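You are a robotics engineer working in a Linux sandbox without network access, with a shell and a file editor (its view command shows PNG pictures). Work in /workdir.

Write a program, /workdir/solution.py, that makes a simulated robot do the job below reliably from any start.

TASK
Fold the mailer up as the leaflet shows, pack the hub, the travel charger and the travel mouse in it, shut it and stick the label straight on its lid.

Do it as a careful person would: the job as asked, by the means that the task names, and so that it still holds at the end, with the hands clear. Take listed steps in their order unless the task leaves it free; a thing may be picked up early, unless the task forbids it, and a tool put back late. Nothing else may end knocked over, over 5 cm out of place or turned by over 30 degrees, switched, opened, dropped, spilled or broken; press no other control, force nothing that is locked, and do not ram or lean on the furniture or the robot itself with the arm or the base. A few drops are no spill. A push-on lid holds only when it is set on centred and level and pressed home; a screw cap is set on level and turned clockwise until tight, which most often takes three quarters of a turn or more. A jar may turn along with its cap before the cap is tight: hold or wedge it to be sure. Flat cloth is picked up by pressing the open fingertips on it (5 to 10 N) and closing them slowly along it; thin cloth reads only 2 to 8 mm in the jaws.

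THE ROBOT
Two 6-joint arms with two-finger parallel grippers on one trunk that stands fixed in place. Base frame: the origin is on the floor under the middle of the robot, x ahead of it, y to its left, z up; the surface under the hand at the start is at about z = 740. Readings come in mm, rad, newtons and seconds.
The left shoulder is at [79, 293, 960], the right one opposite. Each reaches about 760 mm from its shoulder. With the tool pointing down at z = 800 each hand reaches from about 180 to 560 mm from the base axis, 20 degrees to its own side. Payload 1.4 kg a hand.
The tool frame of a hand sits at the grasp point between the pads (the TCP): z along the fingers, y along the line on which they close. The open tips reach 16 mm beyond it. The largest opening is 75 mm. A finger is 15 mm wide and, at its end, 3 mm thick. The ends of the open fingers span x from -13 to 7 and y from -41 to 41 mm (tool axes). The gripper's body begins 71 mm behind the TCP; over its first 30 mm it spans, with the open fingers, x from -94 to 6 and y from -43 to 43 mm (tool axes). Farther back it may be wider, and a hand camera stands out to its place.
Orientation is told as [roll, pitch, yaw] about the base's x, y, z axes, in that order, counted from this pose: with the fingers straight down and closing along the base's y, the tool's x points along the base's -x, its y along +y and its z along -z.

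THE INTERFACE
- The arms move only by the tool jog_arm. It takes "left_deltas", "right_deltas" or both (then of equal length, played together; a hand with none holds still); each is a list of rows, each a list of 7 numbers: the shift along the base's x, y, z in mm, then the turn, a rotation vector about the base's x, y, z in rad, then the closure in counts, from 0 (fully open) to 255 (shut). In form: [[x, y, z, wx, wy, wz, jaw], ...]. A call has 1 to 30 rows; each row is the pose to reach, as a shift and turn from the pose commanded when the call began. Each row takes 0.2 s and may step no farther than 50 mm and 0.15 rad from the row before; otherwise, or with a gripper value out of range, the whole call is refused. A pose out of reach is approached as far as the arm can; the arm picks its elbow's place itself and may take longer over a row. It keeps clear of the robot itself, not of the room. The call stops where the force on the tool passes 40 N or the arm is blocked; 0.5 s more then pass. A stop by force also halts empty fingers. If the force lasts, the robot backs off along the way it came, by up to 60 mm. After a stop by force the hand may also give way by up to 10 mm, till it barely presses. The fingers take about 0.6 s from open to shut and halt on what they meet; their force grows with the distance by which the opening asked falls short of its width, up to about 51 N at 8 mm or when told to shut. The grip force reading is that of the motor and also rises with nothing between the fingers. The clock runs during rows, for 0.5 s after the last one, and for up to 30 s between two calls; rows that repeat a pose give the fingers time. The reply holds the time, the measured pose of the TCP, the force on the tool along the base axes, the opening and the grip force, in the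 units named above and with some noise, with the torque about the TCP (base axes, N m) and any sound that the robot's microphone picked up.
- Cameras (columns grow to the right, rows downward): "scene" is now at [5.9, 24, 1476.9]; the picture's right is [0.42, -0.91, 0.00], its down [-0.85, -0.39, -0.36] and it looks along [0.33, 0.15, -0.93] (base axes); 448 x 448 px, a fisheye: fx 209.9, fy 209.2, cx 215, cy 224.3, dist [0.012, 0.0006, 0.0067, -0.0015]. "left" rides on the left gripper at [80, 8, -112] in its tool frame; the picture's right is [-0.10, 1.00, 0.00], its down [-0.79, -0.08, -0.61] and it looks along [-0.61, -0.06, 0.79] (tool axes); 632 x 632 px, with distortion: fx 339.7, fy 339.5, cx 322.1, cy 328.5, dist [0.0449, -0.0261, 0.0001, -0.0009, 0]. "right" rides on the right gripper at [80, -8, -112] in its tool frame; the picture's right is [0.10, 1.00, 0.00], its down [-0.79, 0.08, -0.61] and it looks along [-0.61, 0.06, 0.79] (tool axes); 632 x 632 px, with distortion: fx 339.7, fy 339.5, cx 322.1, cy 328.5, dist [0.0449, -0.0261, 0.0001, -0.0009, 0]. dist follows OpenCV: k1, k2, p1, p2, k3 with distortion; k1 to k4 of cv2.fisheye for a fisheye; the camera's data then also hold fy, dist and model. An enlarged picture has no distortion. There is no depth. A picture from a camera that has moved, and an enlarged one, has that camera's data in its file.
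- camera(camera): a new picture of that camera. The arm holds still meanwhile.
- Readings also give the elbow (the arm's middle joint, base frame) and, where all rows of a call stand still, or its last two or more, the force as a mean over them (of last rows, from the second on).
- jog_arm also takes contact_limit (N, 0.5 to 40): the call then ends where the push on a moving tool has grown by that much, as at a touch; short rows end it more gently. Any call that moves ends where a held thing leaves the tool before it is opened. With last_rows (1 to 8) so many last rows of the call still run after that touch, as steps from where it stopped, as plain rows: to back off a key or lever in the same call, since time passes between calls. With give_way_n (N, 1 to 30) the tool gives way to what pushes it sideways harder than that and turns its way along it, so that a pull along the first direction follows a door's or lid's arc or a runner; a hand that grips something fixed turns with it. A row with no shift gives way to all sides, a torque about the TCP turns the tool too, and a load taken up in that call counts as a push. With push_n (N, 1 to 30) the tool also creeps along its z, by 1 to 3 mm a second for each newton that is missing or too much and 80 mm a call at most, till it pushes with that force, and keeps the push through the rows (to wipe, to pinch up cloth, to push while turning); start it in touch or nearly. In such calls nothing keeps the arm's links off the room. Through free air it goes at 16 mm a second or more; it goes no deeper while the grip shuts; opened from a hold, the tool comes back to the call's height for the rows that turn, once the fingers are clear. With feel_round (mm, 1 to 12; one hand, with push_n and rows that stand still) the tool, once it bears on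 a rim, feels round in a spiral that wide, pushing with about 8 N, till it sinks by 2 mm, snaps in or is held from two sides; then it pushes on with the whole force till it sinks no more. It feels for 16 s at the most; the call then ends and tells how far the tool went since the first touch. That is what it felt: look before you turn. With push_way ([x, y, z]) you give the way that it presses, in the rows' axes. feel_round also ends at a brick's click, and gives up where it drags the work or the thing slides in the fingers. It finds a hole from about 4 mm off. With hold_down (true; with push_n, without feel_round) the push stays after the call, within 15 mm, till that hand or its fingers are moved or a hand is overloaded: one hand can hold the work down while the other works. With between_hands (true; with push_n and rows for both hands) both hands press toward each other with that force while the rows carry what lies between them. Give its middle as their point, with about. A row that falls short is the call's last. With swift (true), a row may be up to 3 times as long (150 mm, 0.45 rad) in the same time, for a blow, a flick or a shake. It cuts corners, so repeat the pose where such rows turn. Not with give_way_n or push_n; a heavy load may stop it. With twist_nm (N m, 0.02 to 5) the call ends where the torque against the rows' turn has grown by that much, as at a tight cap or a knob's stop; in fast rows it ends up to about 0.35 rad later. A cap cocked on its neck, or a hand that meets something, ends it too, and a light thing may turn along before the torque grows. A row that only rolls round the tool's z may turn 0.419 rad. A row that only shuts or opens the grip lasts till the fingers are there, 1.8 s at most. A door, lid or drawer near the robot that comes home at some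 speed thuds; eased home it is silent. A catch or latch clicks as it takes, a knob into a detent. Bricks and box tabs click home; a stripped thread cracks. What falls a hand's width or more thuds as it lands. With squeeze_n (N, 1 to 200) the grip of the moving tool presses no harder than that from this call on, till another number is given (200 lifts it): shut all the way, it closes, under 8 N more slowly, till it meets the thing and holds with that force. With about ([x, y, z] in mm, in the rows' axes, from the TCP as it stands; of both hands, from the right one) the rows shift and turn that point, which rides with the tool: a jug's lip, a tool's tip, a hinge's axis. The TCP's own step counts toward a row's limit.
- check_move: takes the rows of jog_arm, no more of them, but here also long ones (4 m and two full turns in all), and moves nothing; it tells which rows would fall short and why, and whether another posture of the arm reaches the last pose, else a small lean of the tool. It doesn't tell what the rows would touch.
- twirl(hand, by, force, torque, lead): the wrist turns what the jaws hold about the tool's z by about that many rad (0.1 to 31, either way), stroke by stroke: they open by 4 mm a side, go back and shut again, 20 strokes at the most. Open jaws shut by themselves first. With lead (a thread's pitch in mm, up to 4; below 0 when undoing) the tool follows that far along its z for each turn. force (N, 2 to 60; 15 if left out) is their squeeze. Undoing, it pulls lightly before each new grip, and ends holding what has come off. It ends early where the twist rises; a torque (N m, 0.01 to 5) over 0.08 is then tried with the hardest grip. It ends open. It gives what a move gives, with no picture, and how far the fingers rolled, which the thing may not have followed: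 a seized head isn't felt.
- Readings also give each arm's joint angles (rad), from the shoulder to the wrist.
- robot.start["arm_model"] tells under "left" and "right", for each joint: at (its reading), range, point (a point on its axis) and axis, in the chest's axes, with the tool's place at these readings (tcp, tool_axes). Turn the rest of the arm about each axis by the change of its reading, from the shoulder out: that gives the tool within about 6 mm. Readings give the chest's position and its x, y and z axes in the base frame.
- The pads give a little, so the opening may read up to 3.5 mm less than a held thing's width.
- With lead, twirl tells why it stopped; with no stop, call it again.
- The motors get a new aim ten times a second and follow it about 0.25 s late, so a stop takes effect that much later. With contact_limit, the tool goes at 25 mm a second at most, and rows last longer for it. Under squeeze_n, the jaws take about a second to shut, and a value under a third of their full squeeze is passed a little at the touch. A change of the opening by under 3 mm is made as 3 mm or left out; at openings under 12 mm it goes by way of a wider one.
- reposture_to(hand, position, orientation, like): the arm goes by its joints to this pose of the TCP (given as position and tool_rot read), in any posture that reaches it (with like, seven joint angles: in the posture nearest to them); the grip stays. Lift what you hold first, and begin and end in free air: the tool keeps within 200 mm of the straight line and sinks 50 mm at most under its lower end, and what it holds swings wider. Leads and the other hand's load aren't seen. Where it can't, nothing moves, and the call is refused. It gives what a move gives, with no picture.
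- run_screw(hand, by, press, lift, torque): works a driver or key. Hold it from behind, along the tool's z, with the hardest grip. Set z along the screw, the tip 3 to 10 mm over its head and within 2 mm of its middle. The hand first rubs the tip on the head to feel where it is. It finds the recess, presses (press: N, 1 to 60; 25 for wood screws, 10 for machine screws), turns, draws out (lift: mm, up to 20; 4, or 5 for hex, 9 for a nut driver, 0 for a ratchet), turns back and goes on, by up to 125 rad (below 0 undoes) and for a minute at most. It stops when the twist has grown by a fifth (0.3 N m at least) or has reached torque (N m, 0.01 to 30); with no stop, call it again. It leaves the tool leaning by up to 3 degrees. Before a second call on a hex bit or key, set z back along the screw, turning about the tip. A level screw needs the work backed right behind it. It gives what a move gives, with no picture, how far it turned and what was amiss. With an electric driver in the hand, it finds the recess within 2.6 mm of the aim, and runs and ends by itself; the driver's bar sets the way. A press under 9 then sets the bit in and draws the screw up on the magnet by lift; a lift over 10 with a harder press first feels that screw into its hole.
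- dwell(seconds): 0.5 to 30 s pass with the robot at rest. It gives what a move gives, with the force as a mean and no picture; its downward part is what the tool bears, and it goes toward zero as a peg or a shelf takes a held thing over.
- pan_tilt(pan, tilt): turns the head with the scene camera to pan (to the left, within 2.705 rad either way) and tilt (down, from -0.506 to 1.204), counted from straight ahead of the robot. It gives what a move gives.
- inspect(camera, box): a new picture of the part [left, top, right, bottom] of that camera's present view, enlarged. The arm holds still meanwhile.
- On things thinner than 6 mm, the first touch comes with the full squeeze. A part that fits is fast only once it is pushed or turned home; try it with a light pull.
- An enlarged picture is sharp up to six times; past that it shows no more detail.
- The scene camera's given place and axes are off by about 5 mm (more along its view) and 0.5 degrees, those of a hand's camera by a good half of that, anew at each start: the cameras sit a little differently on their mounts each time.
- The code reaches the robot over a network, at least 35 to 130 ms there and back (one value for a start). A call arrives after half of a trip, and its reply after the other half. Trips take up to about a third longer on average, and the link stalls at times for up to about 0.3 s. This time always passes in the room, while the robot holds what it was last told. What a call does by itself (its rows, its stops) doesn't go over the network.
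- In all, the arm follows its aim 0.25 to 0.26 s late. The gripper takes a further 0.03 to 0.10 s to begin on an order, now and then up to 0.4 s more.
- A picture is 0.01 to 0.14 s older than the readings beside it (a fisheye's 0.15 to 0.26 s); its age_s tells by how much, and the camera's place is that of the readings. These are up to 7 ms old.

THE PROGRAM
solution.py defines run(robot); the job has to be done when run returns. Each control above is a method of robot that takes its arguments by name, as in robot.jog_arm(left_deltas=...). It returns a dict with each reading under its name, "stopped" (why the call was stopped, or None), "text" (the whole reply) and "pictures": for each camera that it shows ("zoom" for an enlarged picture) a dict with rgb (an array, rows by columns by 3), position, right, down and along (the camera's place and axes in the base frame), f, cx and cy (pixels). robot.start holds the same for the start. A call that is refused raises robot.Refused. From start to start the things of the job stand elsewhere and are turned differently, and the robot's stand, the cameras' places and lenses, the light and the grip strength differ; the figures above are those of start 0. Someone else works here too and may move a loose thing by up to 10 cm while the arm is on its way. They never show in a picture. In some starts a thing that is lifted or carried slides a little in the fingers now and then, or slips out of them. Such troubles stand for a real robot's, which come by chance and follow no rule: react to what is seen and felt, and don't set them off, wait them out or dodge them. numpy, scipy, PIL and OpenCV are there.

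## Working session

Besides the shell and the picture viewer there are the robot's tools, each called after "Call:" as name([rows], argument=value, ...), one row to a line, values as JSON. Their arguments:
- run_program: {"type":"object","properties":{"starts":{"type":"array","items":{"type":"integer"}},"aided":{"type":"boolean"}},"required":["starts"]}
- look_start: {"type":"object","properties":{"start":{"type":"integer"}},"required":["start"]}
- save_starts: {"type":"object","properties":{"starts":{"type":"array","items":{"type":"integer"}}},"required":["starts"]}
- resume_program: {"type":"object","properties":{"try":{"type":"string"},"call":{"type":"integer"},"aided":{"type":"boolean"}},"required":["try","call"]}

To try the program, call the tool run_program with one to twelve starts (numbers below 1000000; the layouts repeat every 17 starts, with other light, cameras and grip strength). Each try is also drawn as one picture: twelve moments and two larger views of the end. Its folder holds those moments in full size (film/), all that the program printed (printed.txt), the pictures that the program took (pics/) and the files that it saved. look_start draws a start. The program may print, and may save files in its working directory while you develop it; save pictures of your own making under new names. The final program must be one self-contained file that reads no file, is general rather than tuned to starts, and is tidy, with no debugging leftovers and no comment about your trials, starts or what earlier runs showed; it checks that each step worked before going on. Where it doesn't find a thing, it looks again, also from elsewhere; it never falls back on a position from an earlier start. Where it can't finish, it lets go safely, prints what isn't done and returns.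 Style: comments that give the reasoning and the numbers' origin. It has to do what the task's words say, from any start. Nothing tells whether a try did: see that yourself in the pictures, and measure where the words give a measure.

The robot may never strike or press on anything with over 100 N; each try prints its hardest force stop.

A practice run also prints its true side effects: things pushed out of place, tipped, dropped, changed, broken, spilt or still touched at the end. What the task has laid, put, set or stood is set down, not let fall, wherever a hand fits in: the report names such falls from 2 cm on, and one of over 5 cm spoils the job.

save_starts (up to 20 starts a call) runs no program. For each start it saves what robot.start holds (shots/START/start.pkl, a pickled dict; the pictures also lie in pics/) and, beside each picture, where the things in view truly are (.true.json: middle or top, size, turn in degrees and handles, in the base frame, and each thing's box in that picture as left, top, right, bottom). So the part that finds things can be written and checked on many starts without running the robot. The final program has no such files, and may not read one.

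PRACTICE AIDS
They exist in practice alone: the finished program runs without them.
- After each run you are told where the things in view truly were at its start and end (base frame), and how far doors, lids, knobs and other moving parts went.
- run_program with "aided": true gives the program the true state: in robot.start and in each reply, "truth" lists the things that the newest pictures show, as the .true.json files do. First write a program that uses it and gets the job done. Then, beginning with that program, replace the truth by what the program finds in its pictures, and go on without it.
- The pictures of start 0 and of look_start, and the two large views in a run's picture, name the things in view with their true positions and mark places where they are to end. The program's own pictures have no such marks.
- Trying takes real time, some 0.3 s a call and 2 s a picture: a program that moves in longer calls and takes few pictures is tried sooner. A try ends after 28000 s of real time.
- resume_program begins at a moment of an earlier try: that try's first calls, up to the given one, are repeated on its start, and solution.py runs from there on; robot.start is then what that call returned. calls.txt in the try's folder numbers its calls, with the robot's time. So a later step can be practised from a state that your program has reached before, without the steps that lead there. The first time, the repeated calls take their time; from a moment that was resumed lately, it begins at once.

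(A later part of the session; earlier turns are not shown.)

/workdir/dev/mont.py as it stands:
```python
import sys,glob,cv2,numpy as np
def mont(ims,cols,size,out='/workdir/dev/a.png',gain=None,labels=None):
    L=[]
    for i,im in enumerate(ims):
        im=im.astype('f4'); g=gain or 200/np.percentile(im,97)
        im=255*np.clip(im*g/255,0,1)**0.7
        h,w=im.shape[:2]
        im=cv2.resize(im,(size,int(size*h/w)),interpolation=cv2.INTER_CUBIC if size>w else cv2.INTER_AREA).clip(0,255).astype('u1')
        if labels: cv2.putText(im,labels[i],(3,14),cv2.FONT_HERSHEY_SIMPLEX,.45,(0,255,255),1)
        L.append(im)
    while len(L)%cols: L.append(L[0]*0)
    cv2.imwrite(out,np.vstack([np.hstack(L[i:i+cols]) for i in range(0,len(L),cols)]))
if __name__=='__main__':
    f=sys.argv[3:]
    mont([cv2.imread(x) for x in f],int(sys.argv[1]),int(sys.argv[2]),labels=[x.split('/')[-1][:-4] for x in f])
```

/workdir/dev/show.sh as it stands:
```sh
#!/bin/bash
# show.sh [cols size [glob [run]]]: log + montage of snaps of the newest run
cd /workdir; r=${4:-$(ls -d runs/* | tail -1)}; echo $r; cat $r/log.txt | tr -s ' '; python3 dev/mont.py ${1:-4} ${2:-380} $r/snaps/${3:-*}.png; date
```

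Call:
resume_program(try="033_start1", call=75, aided=true)

```text
start 1: the program ran to its end; ended at 207 s after 40 calls; force stops 0; side effects: kit box left inner is still touched; picture: runs/051_start1/film.png
truly, at the start (base frame, mm): mailer middle [419.0, 37.0, 741.0], turned -91.0 degrees; hub middle [558.0, 265.0, 748.0], turned -106.0 degrees; mailer inside top [423.0, 37.0, 743.0], turned -91.0 degrees; travel charger middle [346.0, -248.0, 751.0], turned -26.0 degrees; travel mouse middle [473.0, 427.0, 752.0], turned -119.0 degrees; label middle [657.0, -173.0, 815.0], turned -52.0 degrees; mailer right front ear middle [333.0, -86.0, 741.0], turned to -0.0 degrees (shut 90.0, open 0.0); mailer right wall top middle [416.0, -127.0, 741.0], turned to 0.0 degrees (shut 90.0, open 0.0); mailer right outer wall middle [417.0, -95.0, 741.0], turned to -0.0 degrees (shut 90.0, open 0.0); mailer right inner wall middle [416.0, -158.0, 741.0], turned to 0.0 degrees (shut 90.0, open 0.0); mailer left front ear middle [337.0, 163.0, 741.0], turned to -0.0 degrees (shut 90.0, open 0.0); mailer front wall middle [334.0, 39.0, 741.0], turned to 0.0 degrees (shut 90.0, open 0.0); mailer left outer wall middle [421.0, 169.0, 741.0], turned to -0.0 degrees (shut 90.0, open 0.0); mailer left wall top middle [421.0, 201.0, 741.0], turned to 0.0 degrees (shut 90.0, open 0.0); mailer left inner wall middle [421.0, 232.0, 741.0], turned to 0.0 degrees (shut 90.0, open 0.0); mailer right back ear middle [500.0, -89.0, 741.0], turned to 0.0 degrees (shut 90.0, open 0.0)
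truly, at the end (base frame, mm): mailer middle [353.0, -30.0, 744.0], turned -89.0 degrees; hub middle [558.0, 265.0, 748.0], turned -106.0 degrees; mailer inside top [357.0, -30.0, 746.0], turned -89.0 degrees; travel charger middle [346.0, -286.0, 751.0], turned -2.0 degrees; travel mouse middle [473.0, 427.0, 752.0], turned -119.0 degrees; label middle [657.0, -165.0, 815.0], turned -57.0 degrees; mailer left inner wall middle [351.0, 165.0, 741.0], turned to 0.2 degrees (shut 90.0, open 0.0); mailer left wall top middle [351.0, 134.0, 741.0], turned to -0.1 degrees (shut 90.0, open 0.0); mailer left outer wall middle [352.0, 102.0, 742.0], turned to 1.6 degrees (shut 90.0, open 0.0); mailer left back ear middle [413.0, 96.0, 768.0], turned to -1.1 degrees (shut 90.0, open 0.0); mailer right lid wing middle [421.0, -139.0, 860.0], turned to 0.0 degrees (shut 90.0, open 0.0); mailer left front ear middle [292.0, 95.0, 768.0], turned to -1.2 degrees (shut 90.0, open 0.0); mailer left lid wing middle [418.0, 87.0, 853.0], turned to 0.2 degrees (shut 90.0, open 0.0); mailer right back ear middle [416.0, -154.0, 775.0], turned to -1.0 degrees (shut 90.0, open 0.0); mailer tuck flap middle [420.0, -24.0, 935.0], turned to 1.1 degrees (shut 90.0, open 0.0); mailer lid middle [419.0, -26.0, 856.0], turned to 7.8 degrees (shut 90.0, open 0.0)
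truly, parts that move: mailer right front ear turns from 90 (shut) to 0 (open) degrees: -0 at the start, -14.3 to -0 on the way, -1.1 at the end; mailer right wall top turns from 90 (shut) to 0 (open) degrees: 0 at the start, -0.1 to 8.4 on the way, 2.3 at the end; mailer right outer wall turns from 90 (shut) to 0 (open) degrees: -0 at the start, -0 to 2.5 on the way, 2.5 at the end; mailer right inner wall turns from 90 (shut) to 0 (open) degrees: 0 at the start, 0 to 0.1 on the way, 0 at the end; mailer left front ear turns from 90 (shut) to 0 (open) degrees: -0 at the start, -1.3 to -0 on the way, -1.2 at the end; mailer front wall turns from 90 (shut) to 0 (open) degrees: 0 at the start, 0 to 143.1 on the way, 84.9 at the end; mailer left outer wall turns from 90 (shut) to 0 (open) degrees: -0 at the start, -0 to 2.3 on the way, 1.6 at the end; mailer left wall top turns from 90 (shut) to 0 (open) degrees: 0 at the start, -0.1 to 0.6 on the way, -0.1 at the end
```

```bash
cd /workdir && dev/show.sh 6 280
```

```text
runs/051_start1
RESUMED /workdir/ck/033_start1_75_t124.2.pkl 124.2
[76] under: box 352,-26,742 h0 B~0 | r off [-0.1 -1. 1. ] F [0 1 1] g69.7
[79] down: box 352,-27,741 h0 B~0 F=108 Ro=1 | r off [-0.8 -3. 0.3] F [-3 -1 5] g2.6
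[82] over: box 352,-27,743 h0 TILT 2 B=2 F=136 RFe=-1
[82] over: box 352,-27,743 h0 TILT 2 B=2 F=136 RFe=-1 | r off [-6.9 -3.2 -1.9] F [-8 1 3] g24.2
[84] over: box 352,-28,741 h0 B~0 F=139 RFe=-4
[84] over: box 352,-28,741 h0 B~0 F=139 RFe=-4 | r off [-7.4 -3.5 -4.9] F [-4 4 8] g24.4
[86] over: box 352,-28,741 h0 B~0 F=141 RFe=-8
[86] over: box 352,-28,741 h0 B~0 F=141 RFe=-8 | r off [-7.5 -3.4 -5.4] F [-9 1 12] g24.4
[88] over: box 352,-28,741 h0 B~0 F=143 RFe=-14
[90] free: box 353,-28,750 h0 TILT 8 B=8 F=85 Lo=2 RFe=-1 Ro=1
CHECKPOINT front 051_start1 91
[93] cranked: box 385,-28,793 h0 TILT 65 B=64 F=85 Lo=2 RFe=-1 Ro=2 | r off [-5.2 -1.5 0.1] F [-3 0 0] g74.9
[95] gripped: box 360,-28,770 h0 TILT 30 B=30 F=74 Lo=2 RFe=-1 Ro=2 | r off [-0.3 0.6 0.2] F [-3 -2 0] g2.6
[103] lid up: box 353,-30,745 h1 TILT 2 B=29 F=85 LFe=-1 Lo=2 RFe=-1 Ro=2 Rt=2
[105] hooked: box 353,-30,745 h1 TILT 2 B~29 LFe=-1 Lo=2
[107] b90: box 353,-30,747 h1 TILT 3 B~96 LBe=-1 LFe=-1 Lo=2 lid=8
[110] over: box 353,-30,743 h1 TILT 1 B~139 F=85 LBe=-6 LFe=-1 RFe=-1 lid=19 tuck=1
[110] over: box 353,-30,743 h1 TILT 1 B~139 F=85 LBe=-6 LFe=-1 RFe=-1 lid=19 tuck=1 | r off [ 4.6 -0.9 -0.2] F [2 0 2] g0.0
[112] free: box 353,-30,744 h1 TILT 2 B~81 LBe=-1 LFe=-1 Lo=2 RBe=-1 lid=8 tuck=1
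[114] sv: box 353,-30,744 h1 TILT 2 B~81 LBe=-1 LFe=-1 Lo=2 RBe=-1 lid=8 tuck=1
CHECKPOINT back 051_start1 115
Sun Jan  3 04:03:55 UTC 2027
```

View /workdir/dev/a.png

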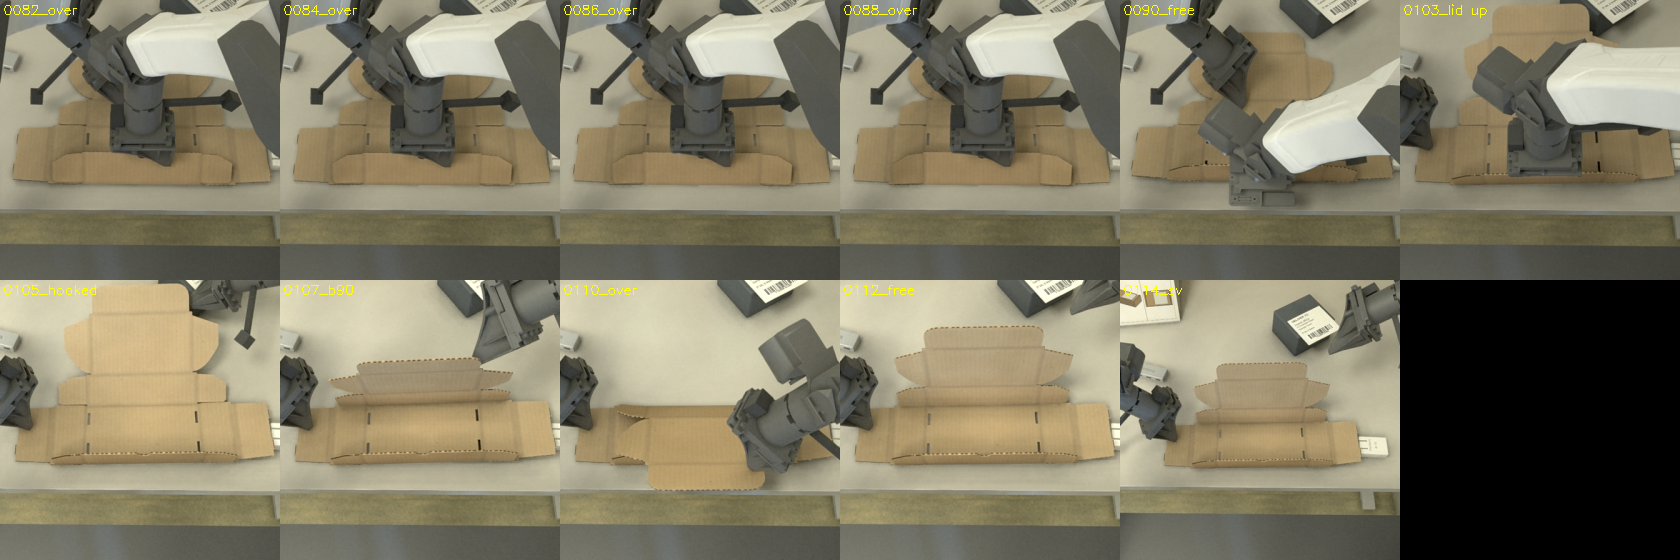

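```bash
cd /workdir && ls . src dev && wc -l src/*.py dev/*.py
```

```text
.:
ck
dev
pics
runs
shots
solution.py
src
start0

dev:
__pycache__
a.png
aid.py
b.png
cal.pkl
dry.py
edge.py
geo.py
harness.py
kin.py
latch2.txt
lay.py
model.py
mont.py
opt.py
rect.py
show.sh
square.txt
t1.py
t10.py
t11.py
t2.py
t3.py
t4.py
t5.py
t6.py
t7.py
t8.py
t9.py
tab.py
vis.py

src:
a_base.py
b_card.py
c_arm.py
d_blank.py
e_job.py
f_fold.py
  131 src/a_base.py
   75 src/b_card.py
  257 src/c_arm.py
  129 src/d_blank.py
   82 src/e_job.py
  243 src/f_fold.py
    5 dev/aid.py
   54 dev/dry.py
   15 dev/edge.py
   13 dev/geo.py
   89 dev/harness.py
   88 dev/kin.py
   26 dev/lay.py
   87 dev/model.py
   15 dev/mont.py
   14 dev/opt.py
   10 dev/rect.py
   20 dev/t1.py
   12 dev/t10.py
    6 dev/t11.py
   24 dev/t2.py
   42 dev/t3.py
   29 dev/t4.py
   16 dev/t5.py
   21 dev/t6.py
   17 dev/t7.py
   24 dev/t8.py
    4 dev/t9.py
   14 dev/tab.py
   56 dev/vis.py
 1618 total
```

```bash
cd /workdir && cat src/a_base.py src/b_card.py src/c_arm.py
```

```text
"""Fold a roll-end mailer, pack three things in it, shut it and label it.

Lengths are mm. Angles are degrees, except joint angles and rotation vectors (rad).
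"""
import re

import cv2
import numpy as np
from numpy.lib.stride_tricks import sliding_window_view
from scipy.ndimage import map_coordinates
from scipy.optimize import least_squares
from scipy.spatial.transform import Rotation

TABLE_Z = 740.0
LEFT, RIGHT = 1, -1                 # a side is the sign of y on that side
SIDES = (LEFT, RIGHT)
UP = np.array([0.0, 0.0, 1.0])


class Stuck(Exception):
    """A step did not work, nor did trying it again."""


# ---------------------------------------------------------------- geometry

def turn(vector):
    return cv2.Rodrigues(np.asarray(vector, float))[0]


def turn_vector(matrix):
    return Rotation.from_matrix(matrix).as_rotvec()


def about(axis, degrees):
    return turn(np.radians(degrees) * np.asarray(axis, float))


def pose(place, axes=np.eye(3)):
    out = np.eye(4)
    out[:3, :3], out[:3, 3] = axes, place
    return out


def invert(frame):
    return pose(-frame[:3, :3].T @ frame[:3, 3], frame[:3, :3].T)


def carry(frame, points):
    return np.asarray(points, float) @ frame[:3, :3].T + frame[:3, 3]


def nudge(six):
    return pose(six[:3], turn(six[3:6]))


def blend(a, b, share):
    swing = turn_vector(b[:3, :3] @ a[:3, :3].T)
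    return pose(a[:3, 3] + share * (b[:3, 3] - a[:3, 3]), turn(share * swing) @ a[:3, :3])


def apart(a, b):
    """Distance (mm) and angle (rad) between two poses."""
    cosine = (np.sum(a[:3, :3] * b[:3, :3]) - 1) / 2
    return np.linalg.norm(a[:3, 3] - b[:3, 3]), np.arccos(np.clip(cosine, -1, 1))


def on_table(x, y, heading):
    return pose([x, y, TABLE_Z], about(UP, heading))


def unit(vector):
    vector = np.asarray(vector, float)
    return vector / (np.linalg.norm(vector, axis=-1, keepdims=True) + 1e-12)


def cos(degrees):
    return np.cos(np.radians(degrees))


def sin(degrees):
    return np.sin(np.radians(degrees))


def bearing(vector):
    return np.degrees(np.arctan2(vector[1], vector[0]))


def wrap(degrees, period=360):
    return (degrees + period / 2) % period - period / 2


# ---------------------------------------------------------------- pictures

class Picture:
    """A camera's picture with its lens, and the pose that the camera is believed to have had."""

    def __init__(self, data, frame=None):
        self.data, self.rgb = data, data["rgb"]
        axes = Rotation.from_matrix(np.c_[data["right"], data["down"], data["along"]])
        self.told = pose(data["position"], axes.as_matrix())
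        self.frame = self.told if frame is None else frame

    def pixels(self, points, frame=None):
        data = self.data
        x, y, z = np.moveaxis(carry(invert(self.frame if frame is None else frame), points), -1, 0)
        k = data.get("dist")
        if data.get("model") == "fisheye":
            r = np.hypot(x, y) + 1e-9
            t = np.arctan2(r, z)
            scale = (t + k[0] * t ** 3 + k[1] * t ** 5 + k[2] * t ** 7 + k[3] * t ** 9) / r
            a, b = x * scale, y * scale
        else:
            a, b = x / np.maximum(z, 1e-3), y / np.maximum(z, 1e-3)
            if k is not None:
                r2 = np.minimum(a * a + b * b, 2.2)     # the polynomial holds only up to the corners
                scale = 1 + k[0] * r2 + k[1] * r2 ** 2 + k[4] * r2 ** 3
                a, b = (a * scale + 2 * k[2] * a * b + k[3] * (r2 + 2 * a * a),
                        b * scale + k[2] * (r2 + 2 * b * b) + 2 * k[3] * a * b)
        # cx and cy count from a pixel's corner, array indices from its middle.
        return np.stack([data["cx"] - 0.5 + data["f"] * a,
                         data["cy"] - 0.5 + data.get("fy", data["f"]) * b], -1)

    def logs(self, blur=0.8):
        """Logarithms of red, green and blue: their differences don't depend on light or shade."""
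        return np.log(cv2.GaussianBlur(self.rgb.astype(np.float32), (0, 0), blur) + 2)

    def sample(self, image, points):
        """The values of an image of this picture's size at a grid of points in the room."""
        at = self.pixels(points).astype(np.float32)
        return cv2.remap(image, at[..., 0], at[..., 1], cv2.INTER_LINEAR, borderValue=(np.nan,) * 3)


# ---------------------------------------------------------------- the mailer
# Its frame lies on the table under the middle of its floor: x toward the lid, y to the left, z up.
# The measures are those of the blank, taken from pictures of it straightened to the table's plane.

CARD = 2.8                          # thickness; the creases turn about its middle
FLOOR_X, FLOOR_Y = 56.5, 103.2      # from the middle to the creases of the walls
WALL = 57.0                         # from a wall's crease to its top
LID, TUCK = 110.0, 50.4
EAR_Y, WING_Y = 100.0, 92.0         # creases of the ears and of the lid's wings
RIM, INNER = 7.0, 55.0              # top strip and inner leaf of a double side wall

# The left half of the blank's outline, from the tuck flap round to the thumb notch.
OUTLINE = np.array([
    (273.9, 0), (273.9, 67), (271, 77), (263.5, 84.4), (253.5, 87.3), (224, 87.3), (223, 92), (217, 92),
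    (200, 140), (163, 140), (145.8, 130.3), (130.1, 118.4), (119.8, 105.3), (115.5, 92), (113.5, 92),
    (113, 100), (111.6, 101), (109.8, 127), (95.8, 152.3), (63, 152.3), (58.2, 149), (58.1, 160),
    (54.2, 160), (51.1, 222.2), (-51.1, 222.2), (-54.2, 160), (-58.1, 160), (-58.2, 149), (-63, 152.3),
    (-95.8, 152.3), (-109.8, 127), (-111.6, 101), (-113.4, 100), (-113.4, 11), (-105.5, 8), (-102, 0)])
OUTLINE = np.r_[OUTLINE, OUTLINE[-2:0:-1] * [1, -1]]


def rectangle(x0, x1, y0, y1):
    return [(x0, y0), (x1, y0), (x1, y1), (x0, y1)]


def list_panels():
    """{panel: (the panel it hangs on, a point of its crease, the way it lies from there, its corners)}."""
    top, lid, rim = FLOOR_X + WALL, FLOOR_X + WALL + LID, FLOOR_Y + WALL
    tuck = [(273.9, 67), (271, 77), (263.5, 84.4), (253.5, 87.3), (lid, 87.3)]
    panels = {
        "floor": (None, (0, 0), (1, 0), rectangle(-FLOOR_X, FLOOR_X, -FLOOR_Y, FLOOR_Y)),
        "front": ("floor", (-FLOOR_X, 0), (-1, 0), rectangle(-top, -FLOOR_X, -EAR_Y, EAR_Y)),
        "back": ("floor", (FLOOR_X, 0), (1, 0), rectangle(FLOOR_X, top, -EAR_Y, EAR_Y)),
        "lid": ("back", (top, 0), (1, 0), rectangle(top, lid, -WING_Y, WING_Y)),
        "tuck": ("lid", (lid, 0), (1, 0), [(x, -y) for x, y in tuck[::-1]] + tuck)}
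    ear = np.array([(58.2, EAR_Y), (111.6, EAR_Y), (109.8, 127), (95.8, 152.3), (63, 152.3), (58.2, 149)])
    wing = [(115.5, WING_Y), (217, WING_Y), (200, 140), (163, 140), (145.8, 130.3), (130.1, 118.4), (119.8, 105.3)]
    for side in SIDES:
        for name, parent, y, corners in [
                ("front ear", "front", EAR_Y, ear[::-1] * [-1, 1]),
                ("back ear", "back", EAR_Y, ear),
                ("wing", "lid", WING_Y, wing),
                ("outer", "floor", FLOOR_Y, rectangle(-58.1, 58.1, FLOOR_Y, rim)),
                ("rim", ("outer", side), rim, rectangle(-54.2, 54.2, rim, rim + RIM)),
                ("inner", ("rim", side), rim + RIM, [(-54, rim + RIM), (54, rim + RIM), (51.1, 222.2), (-51.1, 222.2)])]:
            panels[name, side] = (parent, (0, side * y), (0, side), np.array(corners)[::side] * [1, side])
    return {name: (parent, np.r_[point, CARD / 2], np.r_[way, 0], np.array(corners, float))
            for name, (parent, point, way, corners) in panels.items()}


PANELS = list_panels()


def panel_frames(box, folds):
    """For each panel the pose that takes its points in the flat blank to where the folds put them."""
    frames = {None: box}
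    for name, (parent, point, way, _) in PANELS.items():
        bend = about([way[1], -way[0], 0], folds.get(name, 0.0))
        frames[name] = frames[parent] @ pose(point - bend @ point, bend)
    del frames[None]
    return frames


def edge_points(corners, spacing, shortest=10.0):
    """Points along the edges of an anticlockwise polygon, and the outward normal at each."""
    points, normals = [], []
    for a, b in zip(corners, np.roll(corners, -1, 0)):
        length, way = np.linalg.norm(b - a), unit(b - a)
        if length >= shortest:
            for t in np.linspace(2.5, length - 2.5, max(2, int(length / spacing))):
                points.append([*(a + way * t), 0])
                normals.append([way[1], -way[0], 0])
    return np.array(points), np.array(normals)


# ---------------------------------------------------------------- the arms

JOINTS = [0, 1, 3, 4, 5, 6]         # the third of the seven readings is no joint
STRAIGHT_DOWN = np.diag([-1.0, 1.0, -1.0])
TIP = pose([0, 0, 16])              # poses of a hand are those of the point between its fingers' ends
FULL_OPENING = 75.0
# Joint angles with the hand high up and outside the head camera's view of the table.
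PARKED = np.array([-0.55, -0.05, 1.75, 1.40, 1.57, -0.5])
# N m for each rad that a joint lags behind its command, from pressing on the table.
STIFFNESS = np.array([300.0, 280.0, 250.0, 22.0, 15.0, 10.0])

# An arm's errors: the pose of its foot (6 numbers), the zero of each joint (6), the seat of its
# camera (6) and the sag of each joint (6, rad per N m). USUAL and SPREAD are what is expected.
FOOT, ZERO, SEAT, SAG = (slice(i, i + 6) for i in range(0, 24, 6))
USUAL = np.r_[np.zeros(18), 0, 0.001, 0.0003, 0.007, 0.007, 0]
SPREAD = np.r_[15, 15, 10, 0.02, 0.02, 1e-6, 0.02, 0.02, 0.02, 0.06, 0.06, 0.06,
               3, 3, 4, 0.006, 0.006, 0.006, 1e-6, 0.0005, 0.0007, 0.002, 0.002, 1e-6]
PLAY = np.array([1.5, 0.5, 0.25, 0.3, 0.55, 0.4]) / 1000    # half the backlash of each gear
LINK_KG = np.array([1.47, 0.98, 0.47, 0.4, 0.6])            # rough; the sag is fitted against them


def hand(yaw=0.0, lean=0.0, toward=0.0):
    """Axes of a hand whose camera looks along yaw, leant so that its fingers point toward a bearing."""
    return about([sin(toward), -cos(toward), 0], lean) @ about(UP, yaw) @ STRAIGHT_DOWN


class Arm:
    def __init__(self, start, side):
        self.side, self.name = side, "left" if side == LEFT else "right"
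        model = start["arm_model"][self.name]
        chest = pose(start["chest position"], np.transpose(start["chest axes"]))
        self.zero = np.array(model["at"])[JOINTS]
        self.low, self.high = np.array(model["range"])[JOINTS].T + [[0.02], [-0.02]]
        self.points = carry(chest, np.array(model["point"])[JOINTS])
        self.axes = unit(np.array(model["axis"])[JOINTS] @ chest[:3, :3].T)
        self.tool = chest @ pose(model["tcp"], Rotation.from_matrix(np.transpose(model["tool_axes"])).as_matrix())
        self.errors = USUAL.copy()
        self.sightings = []
        self.finger_ends = []
        self.opening = FULL_OPENING
        self.read(start)
        self.mount = invert(self.reading) @ Picture(start["pictures"][self.name]).told
        self.goal = self.joints.copy()      # where the joints are meant to be ...
        self.push = np.zeros(3)             # ... the force meant for the fingertips there ...
        self.command = self.reading         # ... and the pose of the TCP that was asked for that
        self.trim = np.zeros(3)             # added to each command, for what the tool rests off it
        self.slack = np.zeros(6)            # how far each link trails its motor within the backlash

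    def read(self, reply):
        turned = Rotation.from_euler("xyz", reply[self.name + "_tool_rot"]).as_matrix()
        self.reading = pose(reply[self.name + "_position"], turned @ STRAIGHT_DOWN)
        self.gap = reply[self.name + "_opening"]
        self.force = np.array(reply.get(self.name + "_mean force", reply[self.name + "_ft_force"]))
        # The pose is read more finely than the joints are, so the joints are worked out from it.
        coarse = np.array(reply[self.name + "_joint angles"])[JOINTS]
        self.joints = self.solve(self.reading, coarse, lambda q: self.chain(q)[0], limited=False)[0]

    def chain(self, joints):
        """The TCP's pose as it would be read, and a point on and the direction of each joint's axis."""
        axes, place = np.eye(3), np.zeros(3)
        points, ways = np.empty((6, 3)), np.empty((6, 3))
        for i in range(6):
            points[i], ways[i] = axes @ self.points[i] + place, axes @ self.axes[i]
            axes = axes @ turn(self.axes[i] * (joints[i] - self.zero[i]))
            place = points[i] - axes @ self.points[i]
        return pose(place, axes) @ self.tool, points, ways

    def weight(self, joints):
        """The torque of the arm's own weight on each joint."""
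        tool, points, ways = self.chain(joints)
        middles = np.r_[(points[1:4] + points[2:5]) / 2, points[5:], [carry(tool, [-44, 0, -90])]]
        mass = np.cumsum(LINK_KG[::-1])[::-1, None]
        lever = np.cumsum((middles * LINK_KG[:, None])[::-1], 0)[::-1] - mass * points[1:]
        return np.r_[0, 0.00981 * (lever[:, 0] * ways[1:, 1] - lever[:, 1] * ways[1:, 0])]

    def tip_at(self, joints, errors=None):
        """Where the fingertips truly are when the joints read so."""
        errors = self.errors if errors is None else errors
        foot = pose(self.points[0]) @ nudge(errors[FOOT]) @ pose(-self.points[0])
        return foot @ self.chain(joints + errors[ZERO] + errors[SAG] * self.weight(joints))[0] @ TIP

    def camera_seat(self, errors=None):
        return invert(TIP) @ self.mount @ nudge((self.errors if errors is None else errors)[SEAT])

    @property
    def tip(self):
        return self.tip_at(self.joints - self.slack)

    @property
    def aim(self):
        return self.tip_at(self.goal)

    def solve(self, target, joints, forward=None, limited=True):
        """Joint angles near the given ones for a pose, and by how much (mm) they miss it."""
        forward = forward or self.tip_at
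        for _ in range(40):
            now = forward(joints)
            # A turn is weighed by the 200 mm from the wrist to the fingers.
            miss = np.r_[target[:3, 3] - now[:3, 3], 200 * turn_vector(target[:3, :3] @ now[:3, :3].T)]
            if miss @ miss < 0.002:
                break
            tool, points, ways = self.chain(joints)
            slopes = np.c_[np.cross(ways, tool[:3, 3] - points), 200 * ways]
            step = np.linalg.solve(slopes @ slopes.T + 25 * np.eye(6), slopes @ miss)
            joints = joints + step * min(1, 0.4 / (abs(step).max() + 1e-9))
            if limited:
                joints = np.clip(joints, self.low, self.high)
        return joints, np.linalg.norm(miss)

    def posture(self, target):
        """Joint angles for a pose with the elbow up and the wrist unflipped, or None if out of reach."""
        way = target[:2, 3] - self.points[0, :2]
        seed = np.array([-self.side * np.arctan2(way[1], way[0]), 0.6, 1.6, 0.8, 1.57, 0.0])
        joints, miss = self.solve(target, seed)
        return joints if miss < 1 else None

    def asked(self, joints, push):
        """The pose to command so that the soft joints press with that force where they are stopped."""
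        tool, points, ways = self.chain(joints)
        torques = np.cross(ways, (tool @ TIP)[:3, 3] - points) @ push / 1000
        return pose(self.trim) @ self.chain(np.clip(joints + torques / STIFFNESS, self.low, self.high))[0]

    def row(self, to, opening):
        """The row of jog_arm for a pose of the TCP and an opening."""
        swing = turn_vector(to[:3, :3] @ self.command[:3, :3].T)
        return np.r_[(to - self.command)[:3, 3], swing, np.clip(255 * (1 - opening / FULL_OPENING), 0, 255)].tolist()

    # A plan is a list of steps (joints, push, opening), one for each 0.2 s.

    def along(self, poses, speed=100.0, push=(0, 0, 0), opening=None):
        """Plan straight lines through the poses at a speed (mm/s); push and opening may be one for each."""
        pushes = np.broadcast_to(np.asarray(push, float), (len(poses), 3))
        openings = np.broadcast_to(self.opening if opening is None else opening, len(poses))
        plan, joints, last = [], self.goal, (self.aim, self.push, self.opening)
        for now in zip(poses, pushes, openings):
            far, wide = apart(last[0], now[0])
            # A push grows by 3 N a step at most, so that it doesn't come as a blow.
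            count = int(np.ceil(max(max(far, 200 * wide) / (0.2 * speed), np.linalg.norm(now[1] - last[1]) / 3, 1)))
            for share in np.arange(1, count + 1) / count:
                joints, miss = self.solve(blend(last[0], now[0], share), joints)
                if miss > 6:
                    raise Stuck(f"the {self.name} hand can't reach {np.round(now[0][:3, 3])}")
                plan.append((joints, last[1] + share * (now[1] - last[1]), last[2] + share * (now[2] - last[2])))
            last = now
        return plan

    def swing(self, joints, opening=None):
        """Plan a move through free air by the joints."""
        count = int(np.ceil(abs(joints - self.goal).max() / 0.12)) + 1
        opening = self.opening if opening is None else opening
        return [(self.goal + (joints - self.goal) * i / count, np.zeros(3), opening) for i in range(1, count + 1)]


def shorten(steps):
    """Divide steps {arm: (pose, opening)} so that none is longer than a row may be: 50 mm and 0.15 rad."""
    out, last = [], {arm: arm.command for arm in steps[0]}
    for step in steps:
        parts = int(max(max(np.divide(apart(last[arm], step[arm][0]), (48, 0.145))) for arm in step)) + 1
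        out += [{arm: (blend(last[arm], to, (k + 1) / parts), opening) for arm, (to, opening) in step.items()}
                for k in range(parts)]
        last = {arm: step[arm][0] for arm in step}
    return out


class Rig:
    """The robot, with the errors of its arms and cameras taken out."""

    def __init__(self, robot):
        self.robot = robot
        self.arms = {side: Arm(robot.start, side) for side in SIDES}
        self.reply = robot.start
        self.head = None                # the head camera's whole picture; the head then stays put

    def note(self, reply):
        self.reply = reply
        for arm in self.arms.values():
            arm.read(reply)
        return reply

    def anchor(self, arm):
        """Command the pose that the arm is in: rows count from the command, so it has to be known."""
        turned = Rotation.from_matrix(arm.reading[:3, :3] @ STRAIGHT_DOWN).as_euler("xyz")
        arm.command = arm.reading
        try:
            self.note(self.robot.reposture_to(hand=arm.name, position=arm.command[:3, 3].tolist(),
                                              orientation=turned.tolist(),
                                              like=self.reply[arm.name + "_joint angles"]))
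        except self.robot.Refused:
            pass                        # the reading is within a millimetre or two of the command

    def play(self, plans, **options):
        """Run the plans {arm: plan} together. Returns what was heard meanwhile."""
        plans = {arm: plans.get(arm, [(arm.goal, arm.push, arm.opening)]) for arm in self.arms.values()}
        steps = [{} for _ in range(max(len(plan) for plan in plans.values()))]
        for arm, plan in plans.items():
            for i, step in enumerate(steps):
                joints, arm.push, arm.opening = plan[min(i, len(plan) - 1)]
                arm.slack, arm.goal = np.clip(arm.slack + joints - arm.goal, -PLAY, PLAY), joints
                step[arm] = arm.asked(joints, arm.push), arm.opening
        heard, hitches = "", 0
        while steps:
            steps = shorten(steps)
            reply = self.note(self.robot.jog_arm(
                **{arm.name + "_deltas": [arm.row(*step[arm]) for step in steps[:30]] for arm in plans}, **options))
            heard, stopped = heard + reply["text"], reply["stopped"] or ""
            if not stopped and "out of reach" not in reply["text"]:
                for arm in plans:
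                    arm.command = steps[:30][-1][arm][0]
                steps = steps[30:]
                continue
            for arm in plans:
                self.anchor(arm)
            # Card that gives way between the jaws is taken for a dropped thing; the move then goes on.
            hitches += 1
            if "left the tool" not in stopped or hitches > 8:
                for arm in plans:
                    arm.goal, arm.push = arm.joints.copy(), np.zeros(3)
                raise Stuck(f"a move ended early: {stopped or 'out of reach'}")
            row = re.search(r"row (\d+)", stopped)
            steps = steps[int(row[1]) - 1 if row else len(steps[:30]) - 1:]
        return heard

    def move(self, arm, poses, speed=100.0, push=(0, 0, 0), opening=None, **options):
        return self.play({arm: arm.along(poses, speed, push, opening)}, **options)

    def settle(self, *arms):
        """In free air, take out what the hands have come to rest off their aims."""
        for _ in range(2):
            off = {arm: arm.aim[:3, 3] - arm.tip[:3, 3] for arm in arms}
            arms = [arm for arm in arms if np.linalg.norm(off[arm]) > 1.2]
            for arm in arms:
                arm.trim = np.clip(arm.trim + 0.8 * off[arm], -12, 12)
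            if arms:
                self.play({arm: arm.along([arm.aim]) * 2 for arm in arms})

    def rest(self, seconds=0.5):
        self.note(self.robot.dwell(seconds=seconds))

    def aim_head(self, pan=0.0, tilt=1.1):
        self.note(self.robot.pan_tilt(pan=pan, tilt=tilt))
        self.rest()
        self.head = Picture(self.robot.camera(camera="scene")["pictures"]["scene"])

    def look(self, points):
        """An enlarged picture from the head that takes in the points."""
        at = self.head.pixels(points)
        size = self.head.rgb.shape[0]
        half = min(max(np.ptp(at, axis=0).max() / 2 + 2, 20), size / 2)
        middle = np.clip((at.min(0) + at.max(0)) / 2, half, size - half)
        box = [int(v) for v in np.r_[middle - half, middle + half].round()]
        return Picture(self.robot.inspect(camera="scene", box=box)["pictures"]["zoom"], self.head.frame)

    def look_from(self, arm):
        data = self.robot.camera(camera=arm.name)["pictures"][arm.name]
        return Picture(data, arm.tip @ arm.camera_seat())
```

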